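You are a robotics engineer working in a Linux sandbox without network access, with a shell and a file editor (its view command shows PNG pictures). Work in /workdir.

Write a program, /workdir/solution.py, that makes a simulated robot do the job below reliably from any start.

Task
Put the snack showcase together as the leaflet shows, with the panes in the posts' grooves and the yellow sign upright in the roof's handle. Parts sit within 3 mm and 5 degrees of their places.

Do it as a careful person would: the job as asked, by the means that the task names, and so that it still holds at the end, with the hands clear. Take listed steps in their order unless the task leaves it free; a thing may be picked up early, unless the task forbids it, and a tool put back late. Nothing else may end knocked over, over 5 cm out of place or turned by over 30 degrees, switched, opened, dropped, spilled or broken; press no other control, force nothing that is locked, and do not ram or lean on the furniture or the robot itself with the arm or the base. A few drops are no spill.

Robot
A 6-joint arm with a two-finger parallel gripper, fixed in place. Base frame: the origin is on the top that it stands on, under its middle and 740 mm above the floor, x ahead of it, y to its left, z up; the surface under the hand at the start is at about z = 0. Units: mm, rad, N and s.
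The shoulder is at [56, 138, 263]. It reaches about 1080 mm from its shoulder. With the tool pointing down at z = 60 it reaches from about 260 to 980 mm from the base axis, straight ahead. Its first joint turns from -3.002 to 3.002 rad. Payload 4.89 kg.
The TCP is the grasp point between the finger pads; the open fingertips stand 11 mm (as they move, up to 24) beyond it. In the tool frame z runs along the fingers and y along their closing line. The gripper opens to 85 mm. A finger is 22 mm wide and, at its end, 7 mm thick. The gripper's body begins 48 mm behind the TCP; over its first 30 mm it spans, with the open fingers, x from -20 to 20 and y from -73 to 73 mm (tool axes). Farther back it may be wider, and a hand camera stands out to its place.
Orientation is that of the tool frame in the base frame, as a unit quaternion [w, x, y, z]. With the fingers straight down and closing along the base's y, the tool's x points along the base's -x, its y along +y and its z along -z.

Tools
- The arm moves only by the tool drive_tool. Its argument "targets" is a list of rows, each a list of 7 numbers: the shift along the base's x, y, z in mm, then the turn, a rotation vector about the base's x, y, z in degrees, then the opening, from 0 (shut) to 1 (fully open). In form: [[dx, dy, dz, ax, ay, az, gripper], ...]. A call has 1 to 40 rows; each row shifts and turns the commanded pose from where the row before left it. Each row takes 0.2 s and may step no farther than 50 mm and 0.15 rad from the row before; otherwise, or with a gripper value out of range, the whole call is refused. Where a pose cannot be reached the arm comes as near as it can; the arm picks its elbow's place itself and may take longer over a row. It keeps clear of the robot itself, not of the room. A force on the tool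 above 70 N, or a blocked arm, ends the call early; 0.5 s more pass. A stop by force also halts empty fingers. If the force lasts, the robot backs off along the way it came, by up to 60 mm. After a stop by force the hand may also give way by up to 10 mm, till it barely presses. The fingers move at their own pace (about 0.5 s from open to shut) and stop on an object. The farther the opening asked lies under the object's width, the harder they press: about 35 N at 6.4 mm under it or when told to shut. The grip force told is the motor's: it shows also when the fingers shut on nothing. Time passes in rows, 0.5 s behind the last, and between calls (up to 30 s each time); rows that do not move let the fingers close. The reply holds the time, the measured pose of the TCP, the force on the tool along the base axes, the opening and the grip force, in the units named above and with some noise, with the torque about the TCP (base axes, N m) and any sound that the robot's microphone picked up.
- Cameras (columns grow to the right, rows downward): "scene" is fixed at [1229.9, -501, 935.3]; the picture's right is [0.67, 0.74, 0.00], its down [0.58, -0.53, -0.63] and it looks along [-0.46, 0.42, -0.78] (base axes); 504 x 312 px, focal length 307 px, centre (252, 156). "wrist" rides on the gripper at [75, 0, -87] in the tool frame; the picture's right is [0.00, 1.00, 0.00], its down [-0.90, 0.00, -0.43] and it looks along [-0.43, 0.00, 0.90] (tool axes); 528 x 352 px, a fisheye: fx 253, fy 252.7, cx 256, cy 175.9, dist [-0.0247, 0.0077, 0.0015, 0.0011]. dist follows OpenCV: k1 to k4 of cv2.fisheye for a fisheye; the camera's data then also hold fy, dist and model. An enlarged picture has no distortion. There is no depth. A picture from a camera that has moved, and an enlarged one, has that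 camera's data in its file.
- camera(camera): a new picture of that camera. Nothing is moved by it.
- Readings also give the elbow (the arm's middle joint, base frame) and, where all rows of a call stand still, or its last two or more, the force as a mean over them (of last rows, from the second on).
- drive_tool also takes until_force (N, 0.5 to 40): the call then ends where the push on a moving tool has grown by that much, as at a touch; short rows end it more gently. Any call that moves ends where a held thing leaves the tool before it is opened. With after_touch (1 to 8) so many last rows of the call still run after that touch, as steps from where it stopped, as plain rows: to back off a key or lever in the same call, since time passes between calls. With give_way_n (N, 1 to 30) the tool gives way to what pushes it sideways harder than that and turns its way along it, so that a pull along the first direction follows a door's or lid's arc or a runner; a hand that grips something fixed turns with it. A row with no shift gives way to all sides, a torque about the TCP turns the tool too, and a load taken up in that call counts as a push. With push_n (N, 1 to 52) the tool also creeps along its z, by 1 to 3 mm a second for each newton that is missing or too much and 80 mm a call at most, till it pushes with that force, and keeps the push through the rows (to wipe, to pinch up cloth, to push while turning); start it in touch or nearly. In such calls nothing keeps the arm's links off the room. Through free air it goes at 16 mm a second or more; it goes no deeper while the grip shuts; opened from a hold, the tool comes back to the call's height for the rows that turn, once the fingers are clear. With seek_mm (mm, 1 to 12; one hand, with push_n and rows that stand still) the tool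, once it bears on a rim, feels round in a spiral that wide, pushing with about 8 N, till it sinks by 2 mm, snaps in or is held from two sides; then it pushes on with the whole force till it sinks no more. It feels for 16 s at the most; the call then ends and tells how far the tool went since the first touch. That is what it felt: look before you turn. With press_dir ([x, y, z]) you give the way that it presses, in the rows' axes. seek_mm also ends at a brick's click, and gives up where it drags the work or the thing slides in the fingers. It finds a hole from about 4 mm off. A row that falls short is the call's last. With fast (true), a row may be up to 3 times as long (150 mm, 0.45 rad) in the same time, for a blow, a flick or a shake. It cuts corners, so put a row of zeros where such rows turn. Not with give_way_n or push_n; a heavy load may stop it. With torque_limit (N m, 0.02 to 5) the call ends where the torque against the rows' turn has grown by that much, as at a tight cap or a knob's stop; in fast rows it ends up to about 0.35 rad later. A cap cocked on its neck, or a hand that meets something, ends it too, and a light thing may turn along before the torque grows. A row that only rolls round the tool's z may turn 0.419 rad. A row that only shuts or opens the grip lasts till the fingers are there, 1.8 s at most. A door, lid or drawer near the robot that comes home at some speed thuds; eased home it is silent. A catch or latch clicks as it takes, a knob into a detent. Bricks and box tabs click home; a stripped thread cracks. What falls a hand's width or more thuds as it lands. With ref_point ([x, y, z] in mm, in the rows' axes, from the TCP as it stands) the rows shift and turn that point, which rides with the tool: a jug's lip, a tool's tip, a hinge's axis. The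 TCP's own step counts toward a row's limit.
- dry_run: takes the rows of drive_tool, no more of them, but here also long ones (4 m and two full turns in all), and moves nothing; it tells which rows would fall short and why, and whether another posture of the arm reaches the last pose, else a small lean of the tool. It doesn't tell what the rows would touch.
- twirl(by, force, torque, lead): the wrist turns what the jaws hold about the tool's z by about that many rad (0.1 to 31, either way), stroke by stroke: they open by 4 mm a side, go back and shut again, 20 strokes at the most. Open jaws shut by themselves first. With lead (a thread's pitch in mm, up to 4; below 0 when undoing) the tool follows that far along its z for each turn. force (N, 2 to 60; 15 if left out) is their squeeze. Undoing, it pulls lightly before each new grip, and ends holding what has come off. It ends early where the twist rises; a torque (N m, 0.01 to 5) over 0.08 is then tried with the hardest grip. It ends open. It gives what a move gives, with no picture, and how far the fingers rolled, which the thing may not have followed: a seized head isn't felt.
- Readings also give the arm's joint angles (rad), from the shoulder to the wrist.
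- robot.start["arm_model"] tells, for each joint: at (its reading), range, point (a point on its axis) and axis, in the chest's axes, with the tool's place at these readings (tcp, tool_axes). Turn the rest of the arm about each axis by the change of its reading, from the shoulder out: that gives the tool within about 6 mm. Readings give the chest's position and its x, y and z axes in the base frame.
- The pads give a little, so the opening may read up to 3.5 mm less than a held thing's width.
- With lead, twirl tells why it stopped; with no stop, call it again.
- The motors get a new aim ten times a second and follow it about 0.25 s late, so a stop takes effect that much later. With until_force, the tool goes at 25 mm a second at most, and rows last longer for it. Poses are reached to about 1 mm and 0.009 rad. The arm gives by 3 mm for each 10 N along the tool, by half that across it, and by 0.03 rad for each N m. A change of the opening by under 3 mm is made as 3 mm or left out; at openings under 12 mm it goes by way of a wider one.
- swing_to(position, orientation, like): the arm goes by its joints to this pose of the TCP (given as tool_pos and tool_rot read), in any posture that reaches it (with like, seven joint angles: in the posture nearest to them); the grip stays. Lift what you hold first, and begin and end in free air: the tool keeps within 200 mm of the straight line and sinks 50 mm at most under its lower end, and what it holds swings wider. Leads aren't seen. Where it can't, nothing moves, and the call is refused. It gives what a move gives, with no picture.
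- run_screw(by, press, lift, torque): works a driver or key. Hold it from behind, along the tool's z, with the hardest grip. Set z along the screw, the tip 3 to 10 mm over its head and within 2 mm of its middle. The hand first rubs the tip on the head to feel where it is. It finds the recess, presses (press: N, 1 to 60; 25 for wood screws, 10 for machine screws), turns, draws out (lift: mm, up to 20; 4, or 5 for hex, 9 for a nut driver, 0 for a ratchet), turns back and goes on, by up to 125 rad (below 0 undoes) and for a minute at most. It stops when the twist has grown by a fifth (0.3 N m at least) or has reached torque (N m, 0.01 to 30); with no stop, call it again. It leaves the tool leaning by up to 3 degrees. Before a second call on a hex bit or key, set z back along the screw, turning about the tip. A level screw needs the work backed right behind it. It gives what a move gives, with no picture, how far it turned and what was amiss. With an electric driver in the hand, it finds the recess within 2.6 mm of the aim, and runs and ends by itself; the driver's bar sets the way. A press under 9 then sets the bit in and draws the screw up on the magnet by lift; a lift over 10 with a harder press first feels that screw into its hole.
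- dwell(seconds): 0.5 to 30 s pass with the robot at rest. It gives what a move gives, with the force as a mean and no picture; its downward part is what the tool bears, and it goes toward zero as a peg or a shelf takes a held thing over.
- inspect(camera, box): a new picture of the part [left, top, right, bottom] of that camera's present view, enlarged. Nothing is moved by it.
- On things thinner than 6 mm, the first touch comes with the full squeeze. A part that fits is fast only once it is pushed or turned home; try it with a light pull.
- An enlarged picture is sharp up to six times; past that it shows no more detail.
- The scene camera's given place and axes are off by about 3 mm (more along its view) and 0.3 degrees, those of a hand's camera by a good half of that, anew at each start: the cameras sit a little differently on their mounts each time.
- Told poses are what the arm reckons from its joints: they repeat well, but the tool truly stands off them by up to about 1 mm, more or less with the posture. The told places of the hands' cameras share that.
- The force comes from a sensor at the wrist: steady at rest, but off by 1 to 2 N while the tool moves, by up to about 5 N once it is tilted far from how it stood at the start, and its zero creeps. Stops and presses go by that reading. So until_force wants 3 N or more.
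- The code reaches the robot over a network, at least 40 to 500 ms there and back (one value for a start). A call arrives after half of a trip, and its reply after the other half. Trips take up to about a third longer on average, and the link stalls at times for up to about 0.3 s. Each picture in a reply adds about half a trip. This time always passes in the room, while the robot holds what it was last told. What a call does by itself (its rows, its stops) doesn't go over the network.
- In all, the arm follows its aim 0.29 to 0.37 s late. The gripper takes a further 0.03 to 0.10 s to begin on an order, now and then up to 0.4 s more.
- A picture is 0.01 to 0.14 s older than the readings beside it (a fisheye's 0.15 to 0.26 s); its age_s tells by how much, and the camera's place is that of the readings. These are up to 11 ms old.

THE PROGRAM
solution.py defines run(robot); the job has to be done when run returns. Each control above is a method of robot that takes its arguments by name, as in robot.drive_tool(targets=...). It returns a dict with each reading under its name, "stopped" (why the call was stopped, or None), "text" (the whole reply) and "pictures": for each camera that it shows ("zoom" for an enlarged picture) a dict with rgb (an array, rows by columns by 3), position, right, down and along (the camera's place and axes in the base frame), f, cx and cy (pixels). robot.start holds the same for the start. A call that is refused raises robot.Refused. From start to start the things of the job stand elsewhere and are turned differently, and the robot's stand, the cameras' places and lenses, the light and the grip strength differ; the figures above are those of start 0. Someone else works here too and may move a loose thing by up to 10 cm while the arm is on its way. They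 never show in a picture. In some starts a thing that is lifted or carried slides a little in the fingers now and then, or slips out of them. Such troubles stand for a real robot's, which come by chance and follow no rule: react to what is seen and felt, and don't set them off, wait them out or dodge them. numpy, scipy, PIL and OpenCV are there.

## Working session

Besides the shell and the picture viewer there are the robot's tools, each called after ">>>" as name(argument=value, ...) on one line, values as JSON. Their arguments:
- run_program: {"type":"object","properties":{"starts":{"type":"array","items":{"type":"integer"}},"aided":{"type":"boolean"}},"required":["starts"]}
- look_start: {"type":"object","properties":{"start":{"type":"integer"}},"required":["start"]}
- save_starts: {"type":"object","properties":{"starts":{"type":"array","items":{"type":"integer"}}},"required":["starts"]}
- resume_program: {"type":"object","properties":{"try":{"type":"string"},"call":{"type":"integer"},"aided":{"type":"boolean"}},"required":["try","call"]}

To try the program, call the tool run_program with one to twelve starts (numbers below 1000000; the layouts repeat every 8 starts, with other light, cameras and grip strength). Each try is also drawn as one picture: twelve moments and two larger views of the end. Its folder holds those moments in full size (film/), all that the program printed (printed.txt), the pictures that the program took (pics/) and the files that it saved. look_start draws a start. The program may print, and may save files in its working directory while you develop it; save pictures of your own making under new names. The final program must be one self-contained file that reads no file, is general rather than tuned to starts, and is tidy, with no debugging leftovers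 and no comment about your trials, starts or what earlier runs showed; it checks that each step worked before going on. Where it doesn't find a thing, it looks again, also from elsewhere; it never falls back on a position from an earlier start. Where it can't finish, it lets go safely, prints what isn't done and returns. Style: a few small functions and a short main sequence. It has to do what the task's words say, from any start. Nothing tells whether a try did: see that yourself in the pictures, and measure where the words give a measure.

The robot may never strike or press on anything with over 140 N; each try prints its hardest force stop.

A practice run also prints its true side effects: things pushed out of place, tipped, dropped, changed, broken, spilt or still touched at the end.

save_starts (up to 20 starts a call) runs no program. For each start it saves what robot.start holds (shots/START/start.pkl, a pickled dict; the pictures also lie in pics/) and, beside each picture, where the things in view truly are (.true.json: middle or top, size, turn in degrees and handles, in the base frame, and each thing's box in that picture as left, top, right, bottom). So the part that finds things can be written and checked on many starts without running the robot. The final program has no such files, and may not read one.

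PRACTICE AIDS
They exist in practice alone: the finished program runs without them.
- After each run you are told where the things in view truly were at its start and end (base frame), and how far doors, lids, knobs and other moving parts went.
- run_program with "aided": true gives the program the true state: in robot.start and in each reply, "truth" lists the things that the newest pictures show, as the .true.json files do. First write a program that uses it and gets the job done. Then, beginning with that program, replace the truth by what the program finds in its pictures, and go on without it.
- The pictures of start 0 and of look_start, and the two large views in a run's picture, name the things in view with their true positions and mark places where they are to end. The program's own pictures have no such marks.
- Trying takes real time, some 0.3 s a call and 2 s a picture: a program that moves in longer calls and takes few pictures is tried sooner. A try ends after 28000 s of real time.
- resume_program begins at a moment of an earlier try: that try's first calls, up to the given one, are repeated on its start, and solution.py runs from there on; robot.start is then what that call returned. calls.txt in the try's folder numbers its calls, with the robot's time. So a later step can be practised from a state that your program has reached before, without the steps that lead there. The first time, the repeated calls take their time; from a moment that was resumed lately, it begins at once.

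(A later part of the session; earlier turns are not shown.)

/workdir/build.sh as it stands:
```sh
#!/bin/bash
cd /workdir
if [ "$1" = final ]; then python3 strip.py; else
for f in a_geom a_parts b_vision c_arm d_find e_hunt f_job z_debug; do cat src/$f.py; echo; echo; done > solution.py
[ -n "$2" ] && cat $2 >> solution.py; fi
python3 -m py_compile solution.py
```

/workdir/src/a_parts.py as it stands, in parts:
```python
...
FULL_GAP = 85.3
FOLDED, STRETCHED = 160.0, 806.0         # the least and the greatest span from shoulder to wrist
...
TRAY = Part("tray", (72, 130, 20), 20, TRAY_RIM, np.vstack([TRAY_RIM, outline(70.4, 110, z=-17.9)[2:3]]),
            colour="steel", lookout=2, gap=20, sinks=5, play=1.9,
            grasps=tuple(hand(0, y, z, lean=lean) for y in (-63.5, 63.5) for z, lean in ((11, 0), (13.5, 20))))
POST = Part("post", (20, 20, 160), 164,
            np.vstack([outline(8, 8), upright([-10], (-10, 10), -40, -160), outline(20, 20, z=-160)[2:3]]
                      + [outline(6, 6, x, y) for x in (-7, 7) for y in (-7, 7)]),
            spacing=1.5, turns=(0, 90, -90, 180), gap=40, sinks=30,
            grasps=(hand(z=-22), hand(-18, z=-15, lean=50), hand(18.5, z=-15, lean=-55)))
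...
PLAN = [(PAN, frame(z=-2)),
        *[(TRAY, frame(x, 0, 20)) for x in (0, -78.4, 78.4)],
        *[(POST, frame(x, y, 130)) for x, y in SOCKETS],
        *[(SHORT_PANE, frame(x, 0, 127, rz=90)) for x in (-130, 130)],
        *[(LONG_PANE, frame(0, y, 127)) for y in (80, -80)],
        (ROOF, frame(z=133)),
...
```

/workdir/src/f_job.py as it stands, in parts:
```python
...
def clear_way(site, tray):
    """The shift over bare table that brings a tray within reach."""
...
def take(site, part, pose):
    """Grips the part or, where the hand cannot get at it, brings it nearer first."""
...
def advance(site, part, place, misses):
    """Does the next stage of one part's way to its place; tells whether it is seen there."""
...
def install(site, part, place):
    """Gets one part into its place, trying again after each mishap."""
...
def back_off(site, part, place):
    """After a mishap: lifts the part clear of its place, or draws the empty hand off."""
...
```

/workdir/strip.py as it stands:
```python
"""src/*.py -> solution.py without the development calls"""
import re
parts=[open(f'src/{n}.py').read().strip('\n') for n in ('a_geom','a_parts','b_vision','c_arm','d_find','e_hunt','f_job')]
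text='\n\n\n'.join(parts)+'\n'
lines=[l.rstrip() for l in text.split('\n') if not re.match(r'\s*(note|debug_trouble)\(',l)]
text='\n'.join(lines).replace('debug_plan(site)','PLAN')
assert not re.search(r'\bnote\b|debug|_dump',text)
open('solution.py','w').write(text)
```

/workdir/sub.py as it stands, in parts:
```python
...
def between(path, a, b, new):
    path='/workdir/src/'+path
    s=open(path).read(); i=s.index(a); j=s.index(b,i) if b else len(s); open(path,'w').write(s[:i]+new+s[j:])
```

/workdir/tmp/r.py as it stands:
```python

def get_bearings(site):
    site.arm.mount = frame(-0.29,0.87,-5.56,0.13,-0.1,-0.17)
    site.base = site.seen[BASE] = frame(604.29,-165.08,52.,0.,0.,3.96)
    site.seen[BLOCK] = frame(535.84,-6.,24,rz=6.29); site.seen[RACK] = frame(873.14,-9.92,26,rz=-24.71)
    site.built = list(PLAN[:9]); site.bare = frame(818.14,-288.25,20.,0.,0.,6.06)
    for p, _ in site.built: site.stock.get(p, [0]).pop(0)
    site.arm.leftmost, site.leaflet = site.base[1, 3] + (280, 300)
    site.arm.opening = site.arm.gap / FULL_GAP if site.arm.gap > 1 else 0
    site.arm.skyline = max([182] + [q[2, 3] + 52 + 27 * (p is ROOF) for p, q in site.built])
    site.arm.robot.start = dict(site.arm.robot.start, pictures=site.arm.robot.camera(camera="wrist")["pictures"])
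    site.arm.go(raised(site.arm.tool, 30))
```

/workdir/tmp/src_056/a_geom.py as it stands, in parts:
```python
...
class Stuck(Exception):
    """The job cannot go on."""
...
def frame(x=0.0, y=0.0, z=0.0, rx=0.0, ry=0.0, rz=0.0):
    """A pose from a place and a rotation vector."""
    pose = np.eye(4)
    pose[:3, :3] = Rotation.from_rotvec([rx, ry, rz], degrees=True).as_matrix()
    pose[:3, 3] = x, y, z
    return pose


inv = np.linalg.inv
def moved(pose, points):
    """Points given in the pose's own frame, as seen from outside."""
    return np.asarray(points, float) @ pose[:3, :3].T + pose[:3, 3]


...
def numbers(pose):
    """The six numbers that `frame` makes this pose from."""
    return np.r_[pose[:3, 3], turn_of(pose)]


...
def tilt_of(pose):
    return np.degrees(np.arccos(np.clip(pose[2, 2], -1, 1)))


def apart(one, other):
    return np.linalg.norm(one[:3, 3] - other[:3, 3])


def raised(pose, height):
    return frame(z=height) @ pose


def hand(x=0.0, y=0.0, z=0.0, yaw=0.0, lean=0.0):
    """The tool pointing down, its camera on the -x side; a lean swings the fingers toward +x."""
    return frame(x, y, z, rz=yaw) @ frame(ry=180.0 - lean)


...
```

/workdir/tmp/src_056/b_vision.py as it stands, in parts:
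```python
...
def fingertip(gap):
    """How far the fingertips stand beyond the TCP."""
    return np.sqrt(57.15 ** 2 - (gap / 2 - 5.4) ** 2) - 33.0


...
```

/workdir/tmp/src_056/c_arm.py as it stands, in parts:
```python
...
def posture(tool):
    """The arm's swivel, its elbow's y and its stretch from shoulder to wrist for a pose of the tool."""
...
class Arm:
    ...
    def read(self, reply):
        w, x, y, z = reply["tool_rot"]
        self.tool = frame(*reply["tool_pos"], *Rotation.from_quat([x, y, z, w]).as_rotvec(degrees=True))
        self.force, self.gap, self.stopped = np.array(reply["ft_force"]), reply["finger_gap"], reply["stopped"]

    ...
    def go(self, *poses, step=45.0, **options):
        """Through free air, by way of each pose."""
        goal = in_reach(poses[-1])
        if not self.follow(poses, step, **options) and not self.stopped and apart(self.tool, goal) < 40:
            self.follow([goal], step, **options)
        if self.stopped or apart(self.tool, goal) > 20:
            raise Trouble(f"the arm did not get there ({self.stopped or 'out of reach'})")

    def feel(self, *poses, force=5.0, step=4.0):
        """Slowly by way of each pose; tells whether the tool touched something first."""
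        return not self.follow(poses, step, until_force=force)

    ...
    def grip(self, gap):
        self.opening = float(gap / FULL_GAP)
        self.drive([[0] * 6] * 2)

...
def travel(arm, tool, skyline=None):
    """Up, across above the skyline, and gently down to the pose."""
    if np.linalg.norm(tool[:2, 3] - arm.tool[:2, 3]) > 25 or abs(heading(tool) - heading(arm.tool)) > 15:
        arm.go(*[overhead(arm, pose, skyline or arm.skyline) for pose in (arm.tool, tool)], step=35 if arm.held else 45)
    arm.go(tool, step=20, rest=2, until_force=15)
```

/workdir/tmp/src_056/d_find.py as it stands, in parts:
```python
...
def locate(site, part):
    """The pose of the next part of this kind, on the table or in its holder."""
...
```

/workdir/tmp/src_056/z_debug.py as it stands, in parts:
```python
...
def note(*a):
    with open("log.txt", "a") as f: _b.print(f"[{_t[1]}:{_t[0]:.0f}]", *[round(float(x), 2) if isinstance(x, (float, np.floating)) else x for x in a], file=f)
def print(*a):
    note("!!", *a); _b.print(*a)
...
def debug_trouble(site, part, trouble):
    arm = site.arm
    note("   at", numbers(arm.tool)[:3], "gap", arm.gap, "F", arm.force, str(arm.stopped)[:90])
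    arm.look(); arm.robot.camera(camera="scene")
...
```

View /workdir/runs/055_start101/film.png

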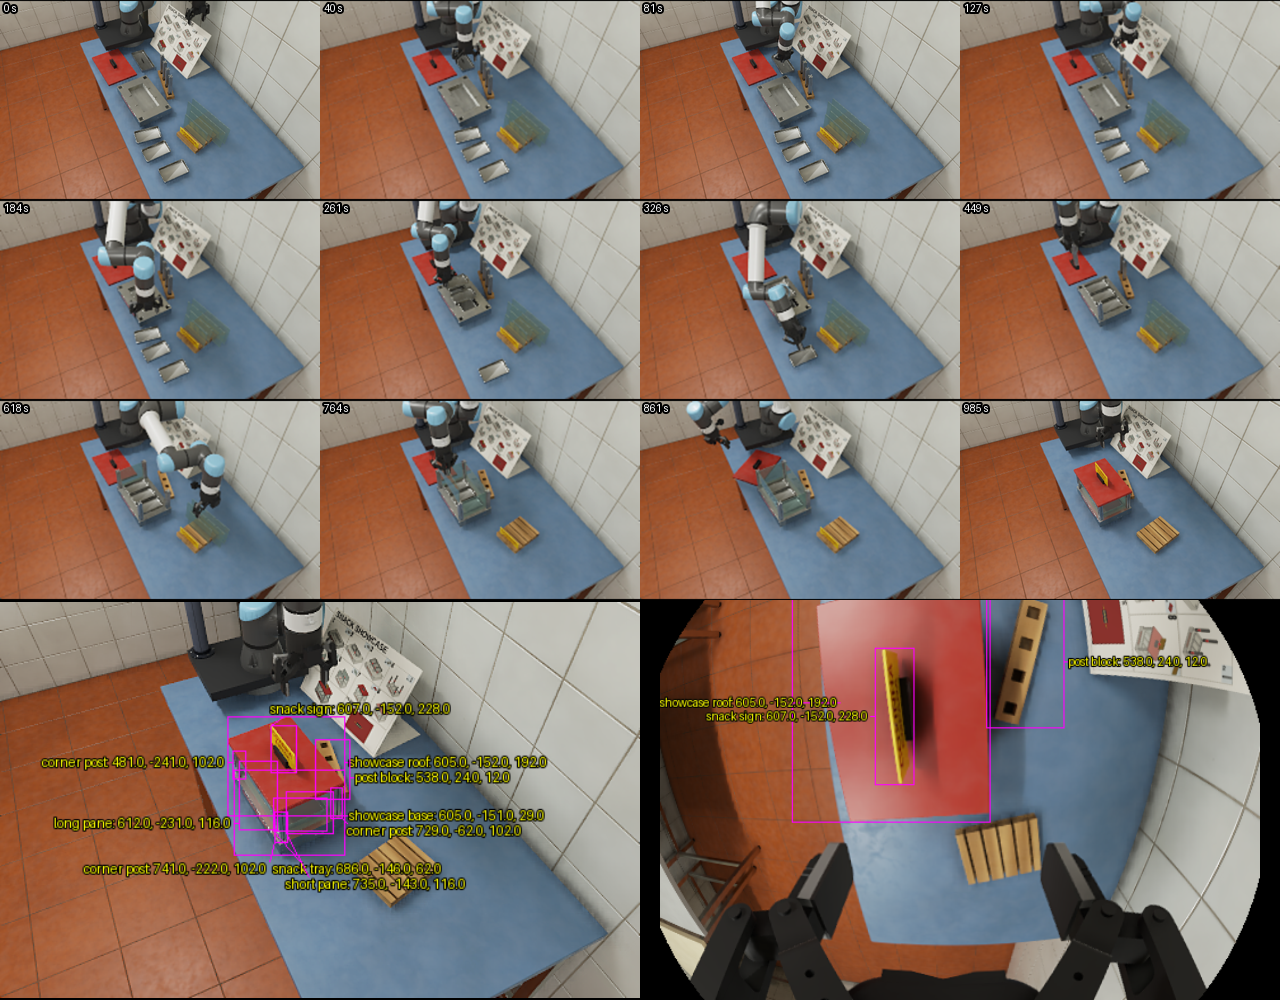

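>>> run_program(starts=[108,109,110,111,112,113,114,115,116,117,118,119])

```text
start 108: the program ran to its end; ended at 974 s after 497 calls; force stops 0; side effects: none; picture: runs/056_start108/film.png
truly, at the start (base frame, mm): showcase base middle [592.0, -176.0, 29.0], turned -9.0 degrees; water pan middle [298.0, -34.0, 14.0], turned -6.0 degrees; snack tray middle [816.0, -262.0, 10.0], turned -5.0 degrees; snack tray middle [915.0, -306.0, 10.0], turned 1.0 degrees; snack tray middle [1040.0, -283.0, 10.0], turned 22.0 degrees; corner post middle [576.0, 28.0, 84.0], turned -3.0 degrees; corner post middle [636.0, 25.0, 84.0], turned -3.0 degrees; corner post middle [696.0, 21.0, 84.0], turned -3.0 degrees; corner post middle [756.0, 18.0, 84.0], turned -3.0 degrees; short pane middle [917.0, -45.0, 70.0], turned -19.0 degrees; short pane middle [927.0, -14.0, 70.0], turned -19.0 degrees; long pane middle [938.0, 18.0, 70.0], turned -19.0 degrees; long pane middle [948.0, 49.0, 70.0], turned -19.0 degrees; showcase roof middle [254.0, -238.0, 20.0], turned 6.0 degrees; snack sign middle [906.0, -78.0, 36.0], turned -19.0 degrees; post block middle [666.0, 23.0, 12.0], turned -3.0 degrees
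truly, at the end (base frame, mm): showcase base middle [592.0, -176.0, 29.0], turned -9.0 degrees; snack tray middle [593.0, -177.0, 62.0], turned -9.0 degrees; snack tray middle [515.0, -164.0, 62.0], turned -9.0 degrees; snack tray middle [671.0, -188.0, 62.0], turned -9.0 degrees; corner post middle [733.0, -117.0, 102.0], turned -9.0 degrees; corner post middle [452.0, -236.0, 102.0], turned -9.0 degrees; corner post middle [709.0, -275.0, 102.0], turned -9.0 degrees; short pane middle [721.0, -196.0, 116.0], turned 81.0 degrees; long pane middle [581.0, -256.0, 116.0], turned -9.0 degrees; showcase roof middle [592.0, -177.0, 192.0], turned -9.0 degrees; snack sign middle [594.0, -177.0, 228.0], turned -9.0 degrees; post block middle [666.0, 23.0, 12.0], turned -3.0 degrees
the showcase is together

start 109: the program ran to its end; ended at 850 s after 512 calls; force stops 0; side effects: none; picture: runs/056_start109/film.png
truly, at the start (base frame, mm): showcase base middle [605.0, -151.0, 29.0], turned 4.0 degrees; water pan middle [283.0, -17.0, 14.0], turned 0.0 degrees; snack tray middle [822.0, -222.0, 10.0], turned -9.0 degrees; snack tray middle [926.0, -222.0, 10.0], turned 1.0 degrees; snack tray middle [1054.0, -192.0, 10.0], turned -1.0 degrees; corner post middle [450.0, 43.0, 84.0], turned -12.0 degrees; corner post middle [508.0, 30.0, 84.0], turned -12.0 degrees; corner post middle [567.0, 18.0, 84.0], turned -12.0 degrees; corner post middle [626.0, 6.0, 84.0], turned -12.0 degrees; short pane middle [937.0, -17.0, 70.0], turned 14.0 degrees; short pane middle [929.0, 15.0, 70.0], turned 14.0 degrees; long pane middle [921.0, 47.0, 70.0], turned 14.0 degrees; long pane middle [914.0, 79.0, 70.0], turned 14.0 degrees; showcase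 roof middle [243.0, -205.0, 20.0], turned 4.0 degrees; snack sign middle [945.0, -51.0, 36.0], turned 14.0 degrees; post block middle [538.0, 24.0, 12.0], turned -12.0 degrees
truly, at the end (base frame, mm): showcase base middle [605.0, -151.0, 29.0], turned 4.0 degrees; snack tray middle [606.0, -152.0, 62.0], turned 4.0 degrees; snack tray middle [528.0, -156.0, 62.0], turned 5.0 degrees; corner post middle [470.0, -81.0, 102.0], turned 5.0 degrees; corner post middle [482.0, -241.0, 102.0], turned 4.0 degrees; corner post middle [741.0, -221.0, 102.0], turned 4.0 degrees; short pane middle [476.0, -161.0, 116.0], turned 94.0 degrees; long pane middle [612.0, -231.0, 116.0], turned 4.0 degrees; showcase roof middle [606.0, -151.0, 192.0], turned 4.0 degrees; snack sign middle [606.0, -151.0, 228.0], turned 4.0 degrees; post block middle [538.0, 24.0, 12.0], turned -12.0 degrees
tray: it is no longer where it was
the showcase is together

start 110: the program ran to its end; ended at 1002 s after 490 calls; force stops 0; side effects: none; picture: runs/056_start110/film.png
truly, at the start (base frame, mm): showcase base middle [604.0, -165.0, 29.0], turned 4.0 degrees; water pan middle [295.0, -12.0, 14.0], turned 19.0 degrees; snack tray middle [819.0, -289.0, 10.0], turned 6.0 degrees; snack tray middle [927.0, -295.0, 10.0], turned -6.0 degrees; snack tray middle [1055.0, -252.0, 10.0], turned -13.0 degrees; corner post middle [446.0, -16.0, 84.0], turned 7.0 degrees; corner post middle [506.0, -9.0, 84.0], turned 7.0 degrees; corner post middle [565.0, -2.0, 84.0], turned 7.0 degrees; corner post middle [625.0, 5.0, 84.0], turned 7.0 degrees; short pane middle [860.0, -37.0, 70.0], turned -25.0 degrees; short pane middle [874.0, -7.0, 70.0], turned -25.0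 degrees; long pane middle [888.0, 23.0, 70.0], turned -25.0 degrees; long pane middle [901.0, 53.0, 70.0], turned -25.0 degrees; showcase roof middle [283.0, -220.0, 20.0], turned 0.0 degrees; snack sign middle [846.0, -69.0, 36.0], turned -25.0 degrees
truly, at the end (base frame, mm): showcase base middle [604.0, -165.0, 29.0], turned 4.0 degrees; snack tray middle [606.0, -165.0, 62.0], turned 4.0 degrees; snack tray middle [527.0, -170.0, 62.0], turned 4.0 degrees; snack tray middle [684.0, -159.0, 62.0], turned 4.0 degrees; corner post middle [728.0, -76.0, 102.0], turned 4.0 degrees; corner post middle [481.0, -254.0, 102.0], turned 4.0 degrees; corner post middle [740.0, -235.0, 102.0], turned 4.0 degrees; short pane middle [735.0, -156.0, 116.0], turned 94.0 degrees; long pane middle [611.0, -245.0, 116.0], turned 4.0 degrees; showcase roof middle [605.0, -165.0, 192.0], turned 4.0 degrees; snack sign middle [605.0, -165.0, 228.0], turned 4.0 degrees; post block middle [535.0, -5.0, 12.0], turned 7.0 degrees
the showcase is together

start 111: the simulator could not run this start; take another

start 112: the program ran to its end; ended at 1027 s after 574 calls; force stops 0; side effects: none; picture: runs/056_start112/film.png
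truly, at the start (base frame, mm): showcase base middle [602.0, -120.0, 29.0], turned -2.0 degrees; water pan middle [397.0, 60.0, 14.0], turned 1.0 degrees; snack tray middle [831.0, -203.0, 10.0], turned 0.0 degrees; snack tray middle [925.0, -163.0, 10.0], turned 3.0 degrees; snack tray middle [1075.0, -171.0, 10.0], turned -12.0 degrees; corner post middle [606.0, 34.0, 84.0], turned -1.0 degrees; corner post middle [666.0, 32.0, 84.0], turned -1.0 degrees; corner post middle [726.0, 31.0, 84.0], turned -1.0 degrees; corner post middle [786.0, 29.0, 84.0], turned -1.0 degrees; short pane middle [939.0, 37.0, 70.0], turned -26.0 degrees; short pane middle [953.0, 66.0, 70.0], turned -26.0 degrees; long pane middle [968.0, 96.0, 70.0], turned -26.0 degrees; long pane middle [982.0, 126.0, 70.0], turned -26.0 degrees; showcase roof middle [271.0, -141.0, 20.0], turned -6.0 degrees; snack sign middle [923.0, 6.0, 36.0], turned -26.0 degrees; post block middle [696.0, 32.0, 12.0], turned -1.0 degrees
truly, at the end (base frame, mm): showcase base middle [602.0, -120.0, 29.0], turned -2.0 degrees; snack tray middle [682.0, -123.0, 62.0], turned -3.0 degrees; corner post middle [735.0, -45.0, 102.0], turned -2.0 degrees; corner post middle [469.0, -195.0, 102.0], turned -3.0 degrees; corner post middle [729.0, -205.0, 102.0], turned -2.0 degrees; short pane middle [732.0, -125.0, 116.0], turned 88.0 degrees; long pane middle [599.0, -199.0, 116.0], turned -2.0 degrees; showcase roof middle [602.0, -120.0, 192.0], turned -2.0 degrees; snack sign middle [603.0, -120.0, 228.0], turned -2.0 degrees; post block middle [696.0, 32.0, 12.0], turned -1.0 degrees
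tray: it slipped out of the fingers
the showcase is together

start 113: the program ran to its end; ended at 880 s after 496 calls; force stops 0; side effects: none; picture: runs/056_start113/film.png
truly, at the start (base frame, mm): showcase base middle [599.0, -116.0, 29.0], turned 2.0 degrees; water pan middle [268.0, -2.0, 14.0], turned 14.0 degrees; snack tray middle [811.0, -232.0, 10.0], turned 6.0 degrees; snack tray middle [917.0, -244.0, 10.0], turned -5.0 degrees; snack tray middle [1079.0, -192.0, 10.0], turned 19.0 degrees; corner post middle [475.0, 48.0, 84.0], turned 1.0 degrees; corner post middle [535.0, 50.0, 84.0], turned 1.0 degrees; corner post middle [595.0, 51.0, 84.0], turned 1.0 degrees; corner post middle [655.0, 52.0, 84.0], turned 1.0 degrees; short pane middle [890.0, -72.0, 70.0], turned -3.0 degrees; short pane middle [892.0, -39.0, 70.0], turned -3.0 degrees; long pane middle [894.0, -6.0, 70.0], turned -3.0 degrees; long pane middle [896.0, 27.0, 70.0], turned -3.0 degrees; showcase roof middle [261.0, -189.0, 20.0], turned 2.0 degrees; snack sign middle [888.0, -107.0, 36.0], turned -3.0 degrees; post block middle [565.0, 50.0, 12.0], turned 1.0 degrees
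truly, at the end (base frame, mm): showcase base middle [599.0, -116.0, 29.0], turned 2.0 degrees; snack tray middle [599.0, -116.0, 62.0], turned 2.0 degrees; snack tray middle [521.0, -118.0, 62.0], turned 1.0 degrees; snack tray middle [678.0, -113.0, 62.0], turned 1.0 degrees; corner post middle [727.0, -32.0, 102.0], turned 2.0 degrees; corner post middle [471.0, -200.0, 102.0], turned 2.0 degrees; corner post middle [731.0, -192.0, 102.0], turned 2.0 degrees; short pane middle [729.0, -112.0, 116.0], turned 92.0 degrees; long pane middle [602.0, -196.0, 116.0], turned 2.0 degrees; showcase roof middle [598.0, -116.0, 192.0], turned 2.0 degrees; snack sign middle [599.0, -116.0, 228.0], turned 2.0 degrees
the showcase is together

start 114: the program ran to its end; ended at 1002 s after 487 calls; force stops 0; side effects: none; picture: runs/056_start114/film.png
truly, at the start (base frame, mm): showcase base middle [600.0, -129.0, 29.0], turned 9.0 degrees; water pan middle [262.0, -13.0, 14.0], turned 1.0 degrees; snack tray middle [827.0, -242.0, 10.0], turned 0.0 degrees; snack tray middle [932.0, -235.0, 10.0], turned 1.0 degrees; snack tray middle [1067.0, -223.0, 10.0], turned -11.0 degrees; corner post middle [541.0, 53.0, 84.0], turned -4.0 degrees; corner post middle [601.0, 49.0, 84.0], turned -4.0 degrees; corner post middle [661.0, 46.0, 84.0], turned -4.0 degrees; corner post middle [721.0, 42.0, 84.0], turned -4.0 degrees; short pane middle [958.0, -54.0, 70.0], turned -9.0 degrees; short pane middle [963.0, -22.0, 70.0], turned -9.0 degrees; long pane middle [968.0, 11.0, 70.0], turned -9.0 degrees; long pane middle [973.0, 44.0, 70.0], turned -9.0 degrees; showcase roof middle [271.0, -183.0, 20.0], turned 2.0 degrees; snack sign middle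 [953.0, -89.0, 36.0], turned -9.0 degrees; leaflet middle [318.0, 222.0, 133.0], turned -5.0 degrees
truly, at the end (base frame, mm): showcase base middle [600.0, -129.0, 29.0], turned 9.0 degrees; snack tray middle [601.0, -129.0, 62.0], turned 9.0 degrees; snack tray middle [523.0, -141.0, 62.0], turned 10.0 degrees; snack tray middle [678.0, -116.0, 62.0], turned 9.0 degrees; corner post middle [715.0, -29.0, 102.0], turned 9.0 degrees; corner post middle [484.0, -229.0, 102.0], turned 9.0 degrees; corner post middle [741.0, -187.0, 102.0], turned 9.0 degrees; short pane middle [729.0, -109.0, 116.0], turned 99.0 degrees; long pane middle [614.0, -208.0, 116.0], turned 9.0 degrees; showcase roof middle [600.0, -128.0, 192.0], turned 9.0 degrees; snack sign middle [602.0, -128.0, 228.0], turned 9.0 degrees; post block middle [631.0, 49.0, 12.0], turned -3.0 degrees
the showcase is together

start 115: the program ran to its end; ended at 1102 s after 478 calls; force stops 0; side effects: none; picture: runs/056_start115/film.png
truly, at the start (base frame, mm): showcase base middle [613.0, -68.0, 29.0], turned 0.0 degrees; water pan middle [319.0, 50.0, 14.0], turned 6.0 degrees; snack tray middle [816.0, -170.0, 10.0], turned 1.0 degrees; snack tray middle [916.0, -184.0, 10.0], turned -4.0 degrees; snack tray middle [1031.0, -201.0, 10.0], turned -8.0 degrees; corner post middle [578.0, 91.0, 84.0], turned 1.0 degrees; corner post middle [638.0, 93.0, 84.0], turned 1.0 degrees; corner post middle [698.0, 94.0, 84.0], turned 1.0 degrees; corner post middle [758.0, 95.0, 84.0], turned 1.0 degrees; short pane middle [943.0, 21.0, 70.0], turned -31.0 degrees; short pane middle [959.0, 49.0, 70.0], turned -31.0 degrees; long pane middle [976.0, 78.0, 70.0], turned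 -31.0 degrees; long pane middle [993.0, 106.0, 70.0], turned -31.0 degrees; showcase roof middle [254.0, -162.0, 20.0], turned 0.0 degrees; snack sign middle [925.0, -9.0, 36.0], turned -31.0 degrees; leaflet middle [242.0, 261.0, 133.0], turned 9.0 degrees
truly, at the end (base frame, mm): showcase base middle [613.0, -68.0, 29.0], turned 0.0 degrees; snack tray middle [692.0, -69.0, 62.0], turned -180.0 degrees; corner post middle [743.0, 12.0, 102.0], turned 0.0 degrees; corner post middle [482.0, -147.0, 102.0], turned 0.0 degrees; corner post middle [742.0, -148.0, 102.0], turned 0.0 degrees; short pane middle [743.0, -69.0, 116.0], turned 90.0 degrees; long pane middle [613.0, -148.0, 116.0], turned 0.0 degrees; showcase roof middle [613.0, -68.0, 192.0], turned 0.0 degrees; snack sign middle [614.0, -68.0, 228.0], turned 0.0 degrees
long pane: it has missed a groove
the showcase is together

start 116: the program ran to its end; ended at 948 s after 489 calls; force stops 0; side effects: none; picture: runs/056_start116/film.png
truly, at the start (base frame, mm): showcase base middle [592.0, -176.0, 29.0], turned -9.0 degrees; water pan middle [298.0, -34.0, 14.0], turned -6.0 degrees; snack tray middle [816.0, -262.0, 10.0], turned -5.0 degrees; snack tray middle [915.0, -306.0, 10.0], turned 1.0 degrees; snack tray middle [1040.0, -283.0, 10.0], turned 22.0 degrees; corner post middle [576.0, 28.0, 84.0], turned -3.0 degrees; corner post middle [636.0, 25.0, 84.0], turned -3.0 degrees; corner post middle [696.0, 21.0, 84.0], turned -3.0 degrees; corner post middle [756.0, 18.0, 84.0], turned -3.0 degrees; short pane middle [917.0, -45.0, 70.0], turned -19.0 degrees; short pane middle [927.0, -14.0, 70.0], turned -19.0 degrees; long pane middle [938.0, 18.0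, 70.0], turned -19.0 degrees; long pane middle [948.0, 49.0, 70.0], turned -19.0 degrees; showcase roof middle [254.0, -238.0, 20.0], turned 6.0 degrees; snack sign middle [906.0, -78.0, 36.0], turned -19.0 degrees
truly, at the end (base frame, mm): showcase base middle [592.0, -176.0, 29.0], turned -9.0 degrees; snack tray middle [593.0, -176.0, 62.0], turned -9.0 degrees; snack tray middle [516.0, -164.0, 62.0], turned -9.0 degrees; snack tray middle [670.0, -188.0, 62.0], turned -9.0 degrees; corner post middle [733.0, -117.0, 102.0], turned -9.0 degrees; corner post middle [452.0, -236.0, 102.0], turned -9.0 degrees; corner post middle [709.0, -275.0, 102.0], turned -9.0 degrees; short pane middle [721.0, -196.0, 116.0], turned 81.0 degrees; long pane middle [581.0, -256.0, 116.0], turned -8.0 degrees; showcase roof middle [592.0, -176.0, 192.0], turned -8.0 degrees; snack sign middle [593.0, -177.0, 228.0], turned -9.0 degrees; post block middle [666.0, 23.0, 12.0], turned -3.0 degrees
the showcase is together

start 117: the program ran to its end; ended at 1014 s after 550 calls; force stops 0; side effects: none; picture: runs/056_start117/film.png
truly, at the start (base frame, mm): showcase base middle [605.0, -151.0, 29.0], turned 4.0 degrees; water pan middle [283.0, -17.0, 14.0], turned 0.0 degrees; snack tray middle [822.0, -222.0, 10.0], turned -9.0 degrees; snack tray middle [926.0, -223.0, 10.0], turned 1.0 degrees; snack tray middle [1054.0, -192.0, 10.0], turned -1.0 degrees; corner post middle [450.0, 42.0, 84.0], turned -12.0 degrees; corner post middle [509.0, 30.0, 84.0], turned -12.0 degrees; corner post middle [567.0, 18.0, 84.0], turned -12.0 degrees; corner post middle [626.0, 6.0, 84.0], turned -12.0 degrees; short pane middle [937.0, -18.0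, 70.0], turned 14.0 degrees; short pane middle [929.0, 15.0, 70.0], turned 14.0 degrees; long pane middle [921.0, 47.0, 70.0], turned 14.0 degrees; long pane middle [914.0, 79.0, 70.0], turned 14.0 degrees; showcase roof middle [243.0, -205.0, 20.0], turned 4.0 degrees; snack sign middle [945.0, -52.0, 36.0], turned 14.0 degrees; post block middle [538.0, 24.0, 12.0], turned -12.0 degrees
truly, at the end (base frame, mm): showcase base middle [605.0, -151.0, 29.0], turned 4.0 degrees; snack tray middle [606.0, -151.0, 62.0], turned 4.0 degrees; snack tray middle [528.0, -157.0, 62.0], turned 4.0 degrees; snack tray middle [684.0, -145.0, 62.0], turned 4.0 degrees; corner post middle [729.0, -62.0, 102.0], turned 4.0 degrees; corner post middle [481.0, -240.0, 102.0], turned 5.0 degrees; corner post middle [741.0, -221.0, 102.0], turned 4.0 degrees; short pane middle [735.0, -141.0, 116.0], turned 94.0 degrees; long pane middle [612.0, -230.0, 116.0], turned 4.0 degrees; showcase roof middle [606.0, -151.0, 192.0], turned 4.0 degrees; snack sign middle [606.0, -151.0, 228.0], turned 4.0 degrees; post block middle [538.0, 25.0, 12.0], turned -12.0 degrees
tray: it slipped out of the fingers
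post: it does not go home
the showcase is together

start 118: the program ran to its end; ended at 474 s after 237 calls; force stops 0; side effects: none; picture: runs/056_start118/film.png
truly, at the start (base frame, mm): showcase base middle [604.0, -165.0, 29.0], turned 4.0 degrees; water pan middle [295.0, -12.0, 14.0], turned 19.0 degrees; snack tray middle [819.0, -289.0, 10.0], turned 6.0 degrees; snack tray middle [927.0, -295.0, 10.0], turned -6.0 degrees; snack tray middle [1055.0, -252.0, 10.0], turned -13.0 degrees; corner post middle [446.0, -16.0, 84.0], turned 7.0 degrees; corner post middle [506.0, -9.0, 84.0], turned 7.0 degrees; corner post middle [565.0, -2.0, 84.0], turned 7.0 degrees; corner post middle [625.0, 5.0, 84.0], turned 7.0 degrees; short pane middle [860.0, -37.0, 70.0], turned -25.0 degrees; short pane middle [874.0, -7.0, 70.0], turned -25.0 degrees; long pane middle [888.0, 23.0, 70.0], turned -25.0 degrees; long pane middle [901.0, 53.0, 70.0], turned -25.0 degrees; showcase roof middle [283.0, -220.0, 20.0], turned 0.0 degrees; snack sign middle [846.0, -69.0, 36.0], turned -25.0 degrees; leaflet middle [319.0, 198.0, 133.0], turned 0.0 degrees
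truly, at the end (base frame, mm): showcase base middle [604.0, -165.0, 29.0], turned 4.0 degrees; water pan middle [603.0, -164.0, 36.0], turned 4.0 degrees; snack tray middle [605.0, -164.0, 62.0], turned 4.0 degrees; snack tray middle [527.0, -170.0, 62.0], turned 5.0 degrees; snack tray middle [1124.0, -321.0, 10.0], turned -13.0 degrees; corner post middle [446.0, -16.0, 84.0], turned 7.0 degrees; corner post middle [506.0, -9.0, 84.0], turned 7.0 degrees; corner post middle [565.0, -2.0, 84.0], turned 7.0 degrees; corner post middle [625.0, 5.0, 84.0], turned 7.0 degrees; short pane middle [860.0, -37.0, 70.0], turned -25.0 degrees; short pane middle [874.0, -7.0, 70.0], turned -25.0 degrees; long pane middle [888.0, 23.0, 70.0], turned -25.0 degrees; long pane middle [901.0, 53.0, 70.0], turned -25.0 degrees; showcase roof middle [283.0, -220.0, 20.0], turned 0.0 degrees; snack sign middle [846.0, -69.0, 36.0], turned -25.0 degrees; post block middle [535.0, -5.0, 12.0], turned 7.0 degrees
tray: it lies beyond the arm's reach
tray: it lies beyond the arm's reach
tray: it lies beyond the arm's reach
tray: it lies beyond the arm's reach
tray: it lies beyond the arm's reach
tray: it lies beyond the arm's reach
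tray: it lies beyond the arm's reach
the tray does not go in; not done: tray, post, post, post, post, short pane, short pane, long pane, long pane, roof, sign

start 119: the program ran to its end; ended at 1086 s after 515 calls; force stops 0; side effects: none; picture: runs/056_start119/film.png
truly, at the start (base frame, mm): showcase base middle [596.0, -165.0, 29.0], turned -9.0 degrees; water pan middle [247.0, -17.0, 14.0], turned -21.0 degrees; snack tray middle [822.0, -174.0, 10.0], turned -2.0 degrees; snack tray middle [920.0, -222.0, 10.0], turned 6.0 degrees; snack tray middle [1079.0, -201.0, 10.0], turned 12.0 degrees; corner post middle [522.0, 20.0, 84.0], turned 8.0 degrees; corner post middle [582.0, 28.0, 84.0], turned 8.0 degrees; corner post middle [641.0, 36.0, 84.0], turned 8.0 degrees; corner post middle [701.0, 45.0, 84.0], turned 8.0 degrees; short pane middle [913.0, 29.0, 70.0], turned 35.0 degrees; short pane middle [894.0, 56.0, 70.0], turned 35.0 degrees; long pane middle [875.0, 83.0, 70.0], turned 35.0 degrees; long pane middle [856.0, 110.0, 70.0], turned 35.0 degrees; showcase roof middle [266.0, -212.0, 20.0], turned 1.0 degrees; snack sign middle [933.0, 0.0, 36.0], turned 35.0 degrees; leaflet middle [354.0, 237.0, 133.0], turned 6.0 degrees
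truly, at the end (base frame, mm): showcase base middle [596.0, -165.0, 29.0], turned -9.0 degrees; snack tray middle [595.0, -165.0, 62.0], turned -9.0 degrees; snack tray middle [518.0, -153.0, 62.0], turned -10.0 degrees; snack tray middle [674.0, -177.0, 62.0], turned -9.0 degrees; corner post middle [480.0, -65.0, 102.0], turned -9.0 degrees; corner post middle [454.0, -223.0, 102.0], turned -9.0 degrees; corner post middle [711.0, -264.0, 102.0], turned -9.0 degrees; short pane middle [467.0, -144.0, 116.0], turned 81.0 degrees; short pane middle [724.0, -184.0, 116.0], turned 81.0 degrees; long pane middle [583.0, -244.0, 116.0], turned -9.0 degrees; showcase roof middle [595.0, -165.0, 192.0], turned -9.0 degrees; snack sign middle [595.0, -165.0, 228.0], turned -9.0 degrees; post block middle [612.0, 32.0, 12.0], turned 8.0 degrees
water pan: it is no longer where it was
post: it does not go home
the showcase is together
```

```bash
cd /workdir && python3 - <<'E'
from sub import *
between('f_job.py','def pull_nearer','def draw_over_rack','''def stroke(tray, shift, length):
    """The first and last pose of the tool as a tip, this far beyond the TCP, draws a tray along."""
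    outward = np.degrees(np.arctan2(tray[1, 3], tray[0, 3]))
    facing = np.clip(np.degrees(np.arctan2(-shift[1], -shift[0])), outward + 12, outward + 30)
    pull = shift / np.linalg.norm(shift)
    for lean, inset in ((-40, 10), (-40, 18), (-46, 18)):
        tip = frame(*(tray[:3, 3] + inset * pull - (0, 0, 13))) @ hand(yaw=facing - 180, lean=lean)
        hook = tip @ frame(11, 0, -length)
        if posture(raised(hook, 25))[2] < STRETCHED:
            break
    return hook, frame(*(shift + (24 - inset) * pull)) @ hook


def rake(arm, hook, end):
    """Hooks into a tray, slides it over the table and comes out again."""
    travel(arm, raised(hook, 30))
    if not arm.feel(hook):
        arm.feel(end, force=8, step=5)
    back = frame(*8 * (hook - end)[:3, 3] / apart(hook, end)) @ arm.tool
    arm.go(back, raised(back, 50), step=15)


def pull_nearer(site, tray):
    """Rakes a far tray in with the shut fingers or, if they are too short, with a post that then goes back."""
    arm, shift = site.arm, clear_way(site, tray)
    site.seen.pop(TRAY, None)
    hook, end = stroke(tray, shift, fingertip(0))
    if posture(hook)[2] < STRETCHED + 3:
        arm.grip(0)
        rake(arm, hook, end)
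    else:
        home, stock = locate(site, POST), list(site.stock[POST])
        try:
            take(site, POST, home)
            rake(arm, *stroke(tray, shift, moved(arm.hold, (0, 0, -POST.size[2]))[2]))
        except Trouble as trouble:
            print(f"post: {trouble}")
        install(site, POST, inv(site.base) @ home)
        site.stock[POST] = stock
    arm.grip(FULL_GAP)


''')
between('f_job.py','def install','def back_off','''def install(site, part, place):
    """Gets one part into its place, trying again after each mishap."""
    misses = 0
    for _ in range(16):
        try:
            if advance(site, part, place, misses):
                site.origin, site.arm.left_at, site.failed = None, None, []
                return
            misses = 0
        except Trouble as trouble:
            print(f"{part.name}: {trouble}")
            debug_trouble(site, part, trouble)
            misses += 1
            back_off(site, part, place)
        if misses > 6:
            break
    raise Stuck(f"the {part.name} does not go in")


''')
E
python3 -c "
exec(open('dev.py').read()); print(fingertip(0))"
python3 res.py 051_start10 3 && cat >> tmp/r.py <<'E'
def debug_plan(site): return PLAN[len(site.built):len(site.built)+5]
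E
./build.sh dev tmp/r.py && echo ok
```

```text
23.894309908812502
ok
```

>>> resume_program(try="051_start10", call=157, aided=true)

```text
start 10: the program ran to its end; ended at 586 s after 187 calls; force stops 0; side effects: none; picture: runs/057_start10/film.png
truly, at the start (base frame, mm): showcase base middle [600.0, -129.0, 29.0], turned 9.0 degrees; water pan middle [262.0, -13.0, 14.0], turned 1.0 degrees; snack tray middle [827.0, -242.0, 10.0], turned 0.0 degrees; snack tray middle [932.0, -235.0, 10.0], turned 1.0 degrees; snack tray middle [1067.0, -223.0, 10.0], turned -11.0 degrees; corner post middle [541.0, 53.0, 84.0], turned -4.0 degrees; corner post middle [601.0, 49.0, 84.0], turned -4.0 degrees; corner post middle [661.0, 46.0, 84.0], turned -4.0 degrees; corner post middle [721.0, 42.0, 84.0], turned -4.0 degrees; short pane middle [958.0, -54.0, 70.0], turned -9.0 degrees; short pane middle [963.0, -22.0, 70.0], turned -9.0 degrees; long pane middle [968.0, 11.0, 70.0], turned -9.0 degrees; long pane middle [973.0, 44.0, 70.0], turned -9.0 degrees; showcase roof middle [271.0, -183.0, 20.0], turned 2.0 degrees; snack sign middle [953.0, -89.0, 36.0], turned -9.0 degrees; post block middle [631.0, 47.0, 12.0], turned -4.0 degrees
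truly, at the end (base frame, mm): showcase base middle [600.0, -129.0, 29.0], turned 9.0 degrees; water pan middle [599.0, -129.0, 36.0], turned 9.0 degrees; snack tray middle [601.0, -129.0, 62.0], turned 9.0 degrees; snack tray middle [523.0, -142.0, 62.0], turned 9.0 degrees; snack tray middle [678.0, -116.0, 62.0], turned 9.0 degrees; corner post middle [458.0, -71.0, 102.0], turned 9.0 degrees; corner post middle [715.0, -29.0, 102.0], turned 9.0 degrees; corner post middle [485.0, -229.0, 102.0], turned 9.0 degrees; corner post middle [741.0, -187.0, 102.0], turned 9.0 degrees; short pane middle [958.0, -54.0, 70.0], turned -9.0 degrees; short pane middle [963.0, -22.0, 70.0], turned -9.0 degrees; long pane middle [968.0, 11.0, 70.0], turned -9.0 degrees; long pane middle [973.0, 44.0, 70.0], turned -9.0 degrees; showcase roof middle [271.0, -183.0, 20.0], turned 2.0 degrees; snack sign middle [953.0, -89.0, 36.0], turned -9.0 degrees; post block middle [631.0, 48.0, 12.0], turned -4.0 degrees
the showcase is together
```

```bash
cd /workdir && grep -v "fit[0-9]" runs/057_start10/log.txt | cut -c1-170 | head -30
```

```text
[17:299] see post [-0.03  0.06  0.    0.    0.   -0.02] 0.9
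[17:299] grasp post [720.62  42.08 164.     0.     0.    -3.43] [  0.   0. -22.   0. 180.   0.] 40
[23:308] grab post 19.9 [ 0.2  0.4 -0.6] [ 0.09 -0.58 -0.1   0.34 -0.01  0.01]
[30:339] carry 29.37
[33:352] base [ 0.24  0.15  0.72 -0.   -0.   -0.07] 0.97
[34:352] hold post [-1.13 -0.04 -0.07 -0.05 -1.85  0.02] 0.75
[34:352] hold post [ 0.09  0.04  0.96  0.   -2.99  0.04] 0.9
[36:358] lower post True [ 0.18 -0.78  0.45  0.13  0.01 -0.17] [-0.1  0.4  0.4]
[41:363] see post [-1.09 -0.03  0.    0.    0.    0.09] 0.92
[48:374] grasp tray [ 957.5  -232.16   20.      0.      0.      4.95] [  0.  -63.5  13.5   0.  160.    0. ] 20
[55:389] grab tray 2.8 [-0.1  0.   0.9] [ 0.05 -0.35 -0.76  0.2  -0.05  0.14]
[56:390] carry 16.89
[59:395] base [-0.32 -0.27  0.52  0.   -0.   -0.07] 0.92
[60:395] hold tray [ 0.41  0.22  0.01  0.24  0.69 -0.02] 0.97
[67:406] lower tray True [ 0.15  0.42 -0.19  0.15  0.   -0.  ] [ 0.4 -0.1  0.1]
[79:419] see tray [ 0.56  0.87  0.2  -0.14  0.6   0.14] 0.89
[85:426] see post [-1.    0.14  0.    0.    0.    0.06] 0.9
[85:426] grasp post [719.59  42.29 164.     0.     0.    -3.38] [  0.   0. -22.   0. 180.   0.] 40
[91:436] grab post 19.9 [-0.5  0.3 -0.2] [ 0.18 -0.11 -0.3   0.01  0.34 -0.29]
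[92:437] carry 15.19
[95:446] base [-0.34 -0.51  0.7   0.   -0.    0.04] 0.99
[96:446] hold post [-0.98  0.01 -0.29  0.16 -0.13  0.03] 0.95
[103:459] lower post True [ 0.5  -0.47  0.18  0.    0.09  0.15] [0.4 0.  0. ]
[108:464] see post [-0.76 -0.17  0.    0.    0.    0.08] 0.98
[114:472] see post [-0.09  0.36  0.    0.    0.   -0.04] 0.89
[114:472] grasp post [660.74  45.75 164.     0.     0.    -3.48] [  0.   0. -22.   0. 180.   0.] 40
[120:481] grab post 19.9 [-0.5  0.5  0.6] [-0.37 -0.13 -0.4   0.13  0.45  0.07]
[121:482] carry 14.0
[124:492] base [-0.74  0.01  0.4   0.    0.    0.01] 0.99
[125:492] hold post [-0.12 -0.06 -0.27 -0.18 -0.03 -0.06] 0.97
```

View /workdir/runs/057_start10/film.png

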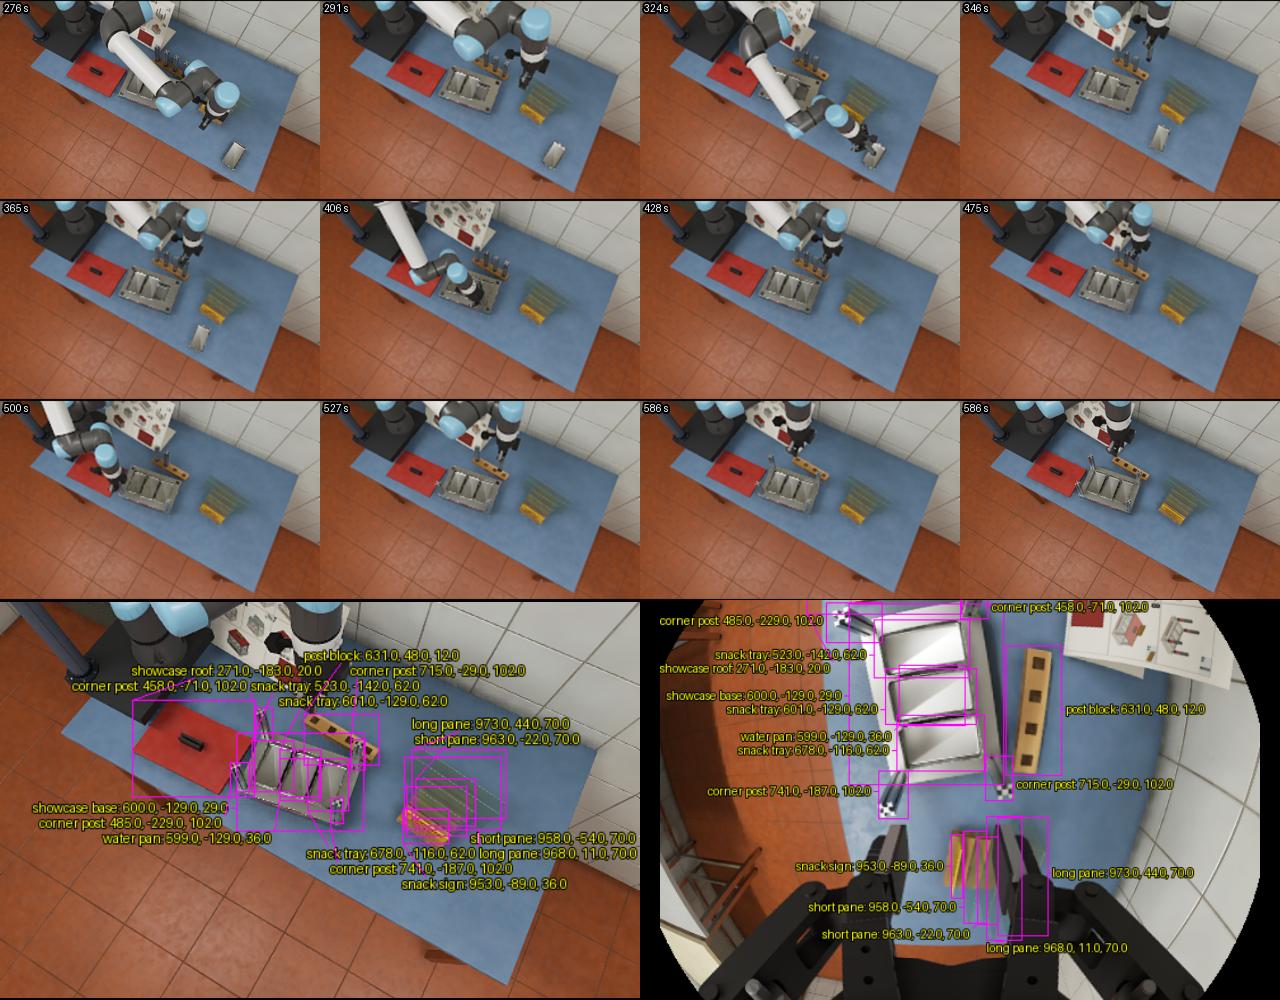

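```bash
cd /workdir && cat > tmp/rk.py <<'E'
def debug_plan(site): return PLAN[:4]
_stroke = stroke
def stroke(tray, shift, length):
    hook, end = _stroke(tray, shift, length)
    note("stroke", length, shift, numbers(hook)[:3], tilt_of(hook), posture(hook)[2])
    return (frame(200) @ hook, end) if length < 50 else (hook, end)
E
./build.sh dev tmp/rk.py
```

```text
(no output)
```

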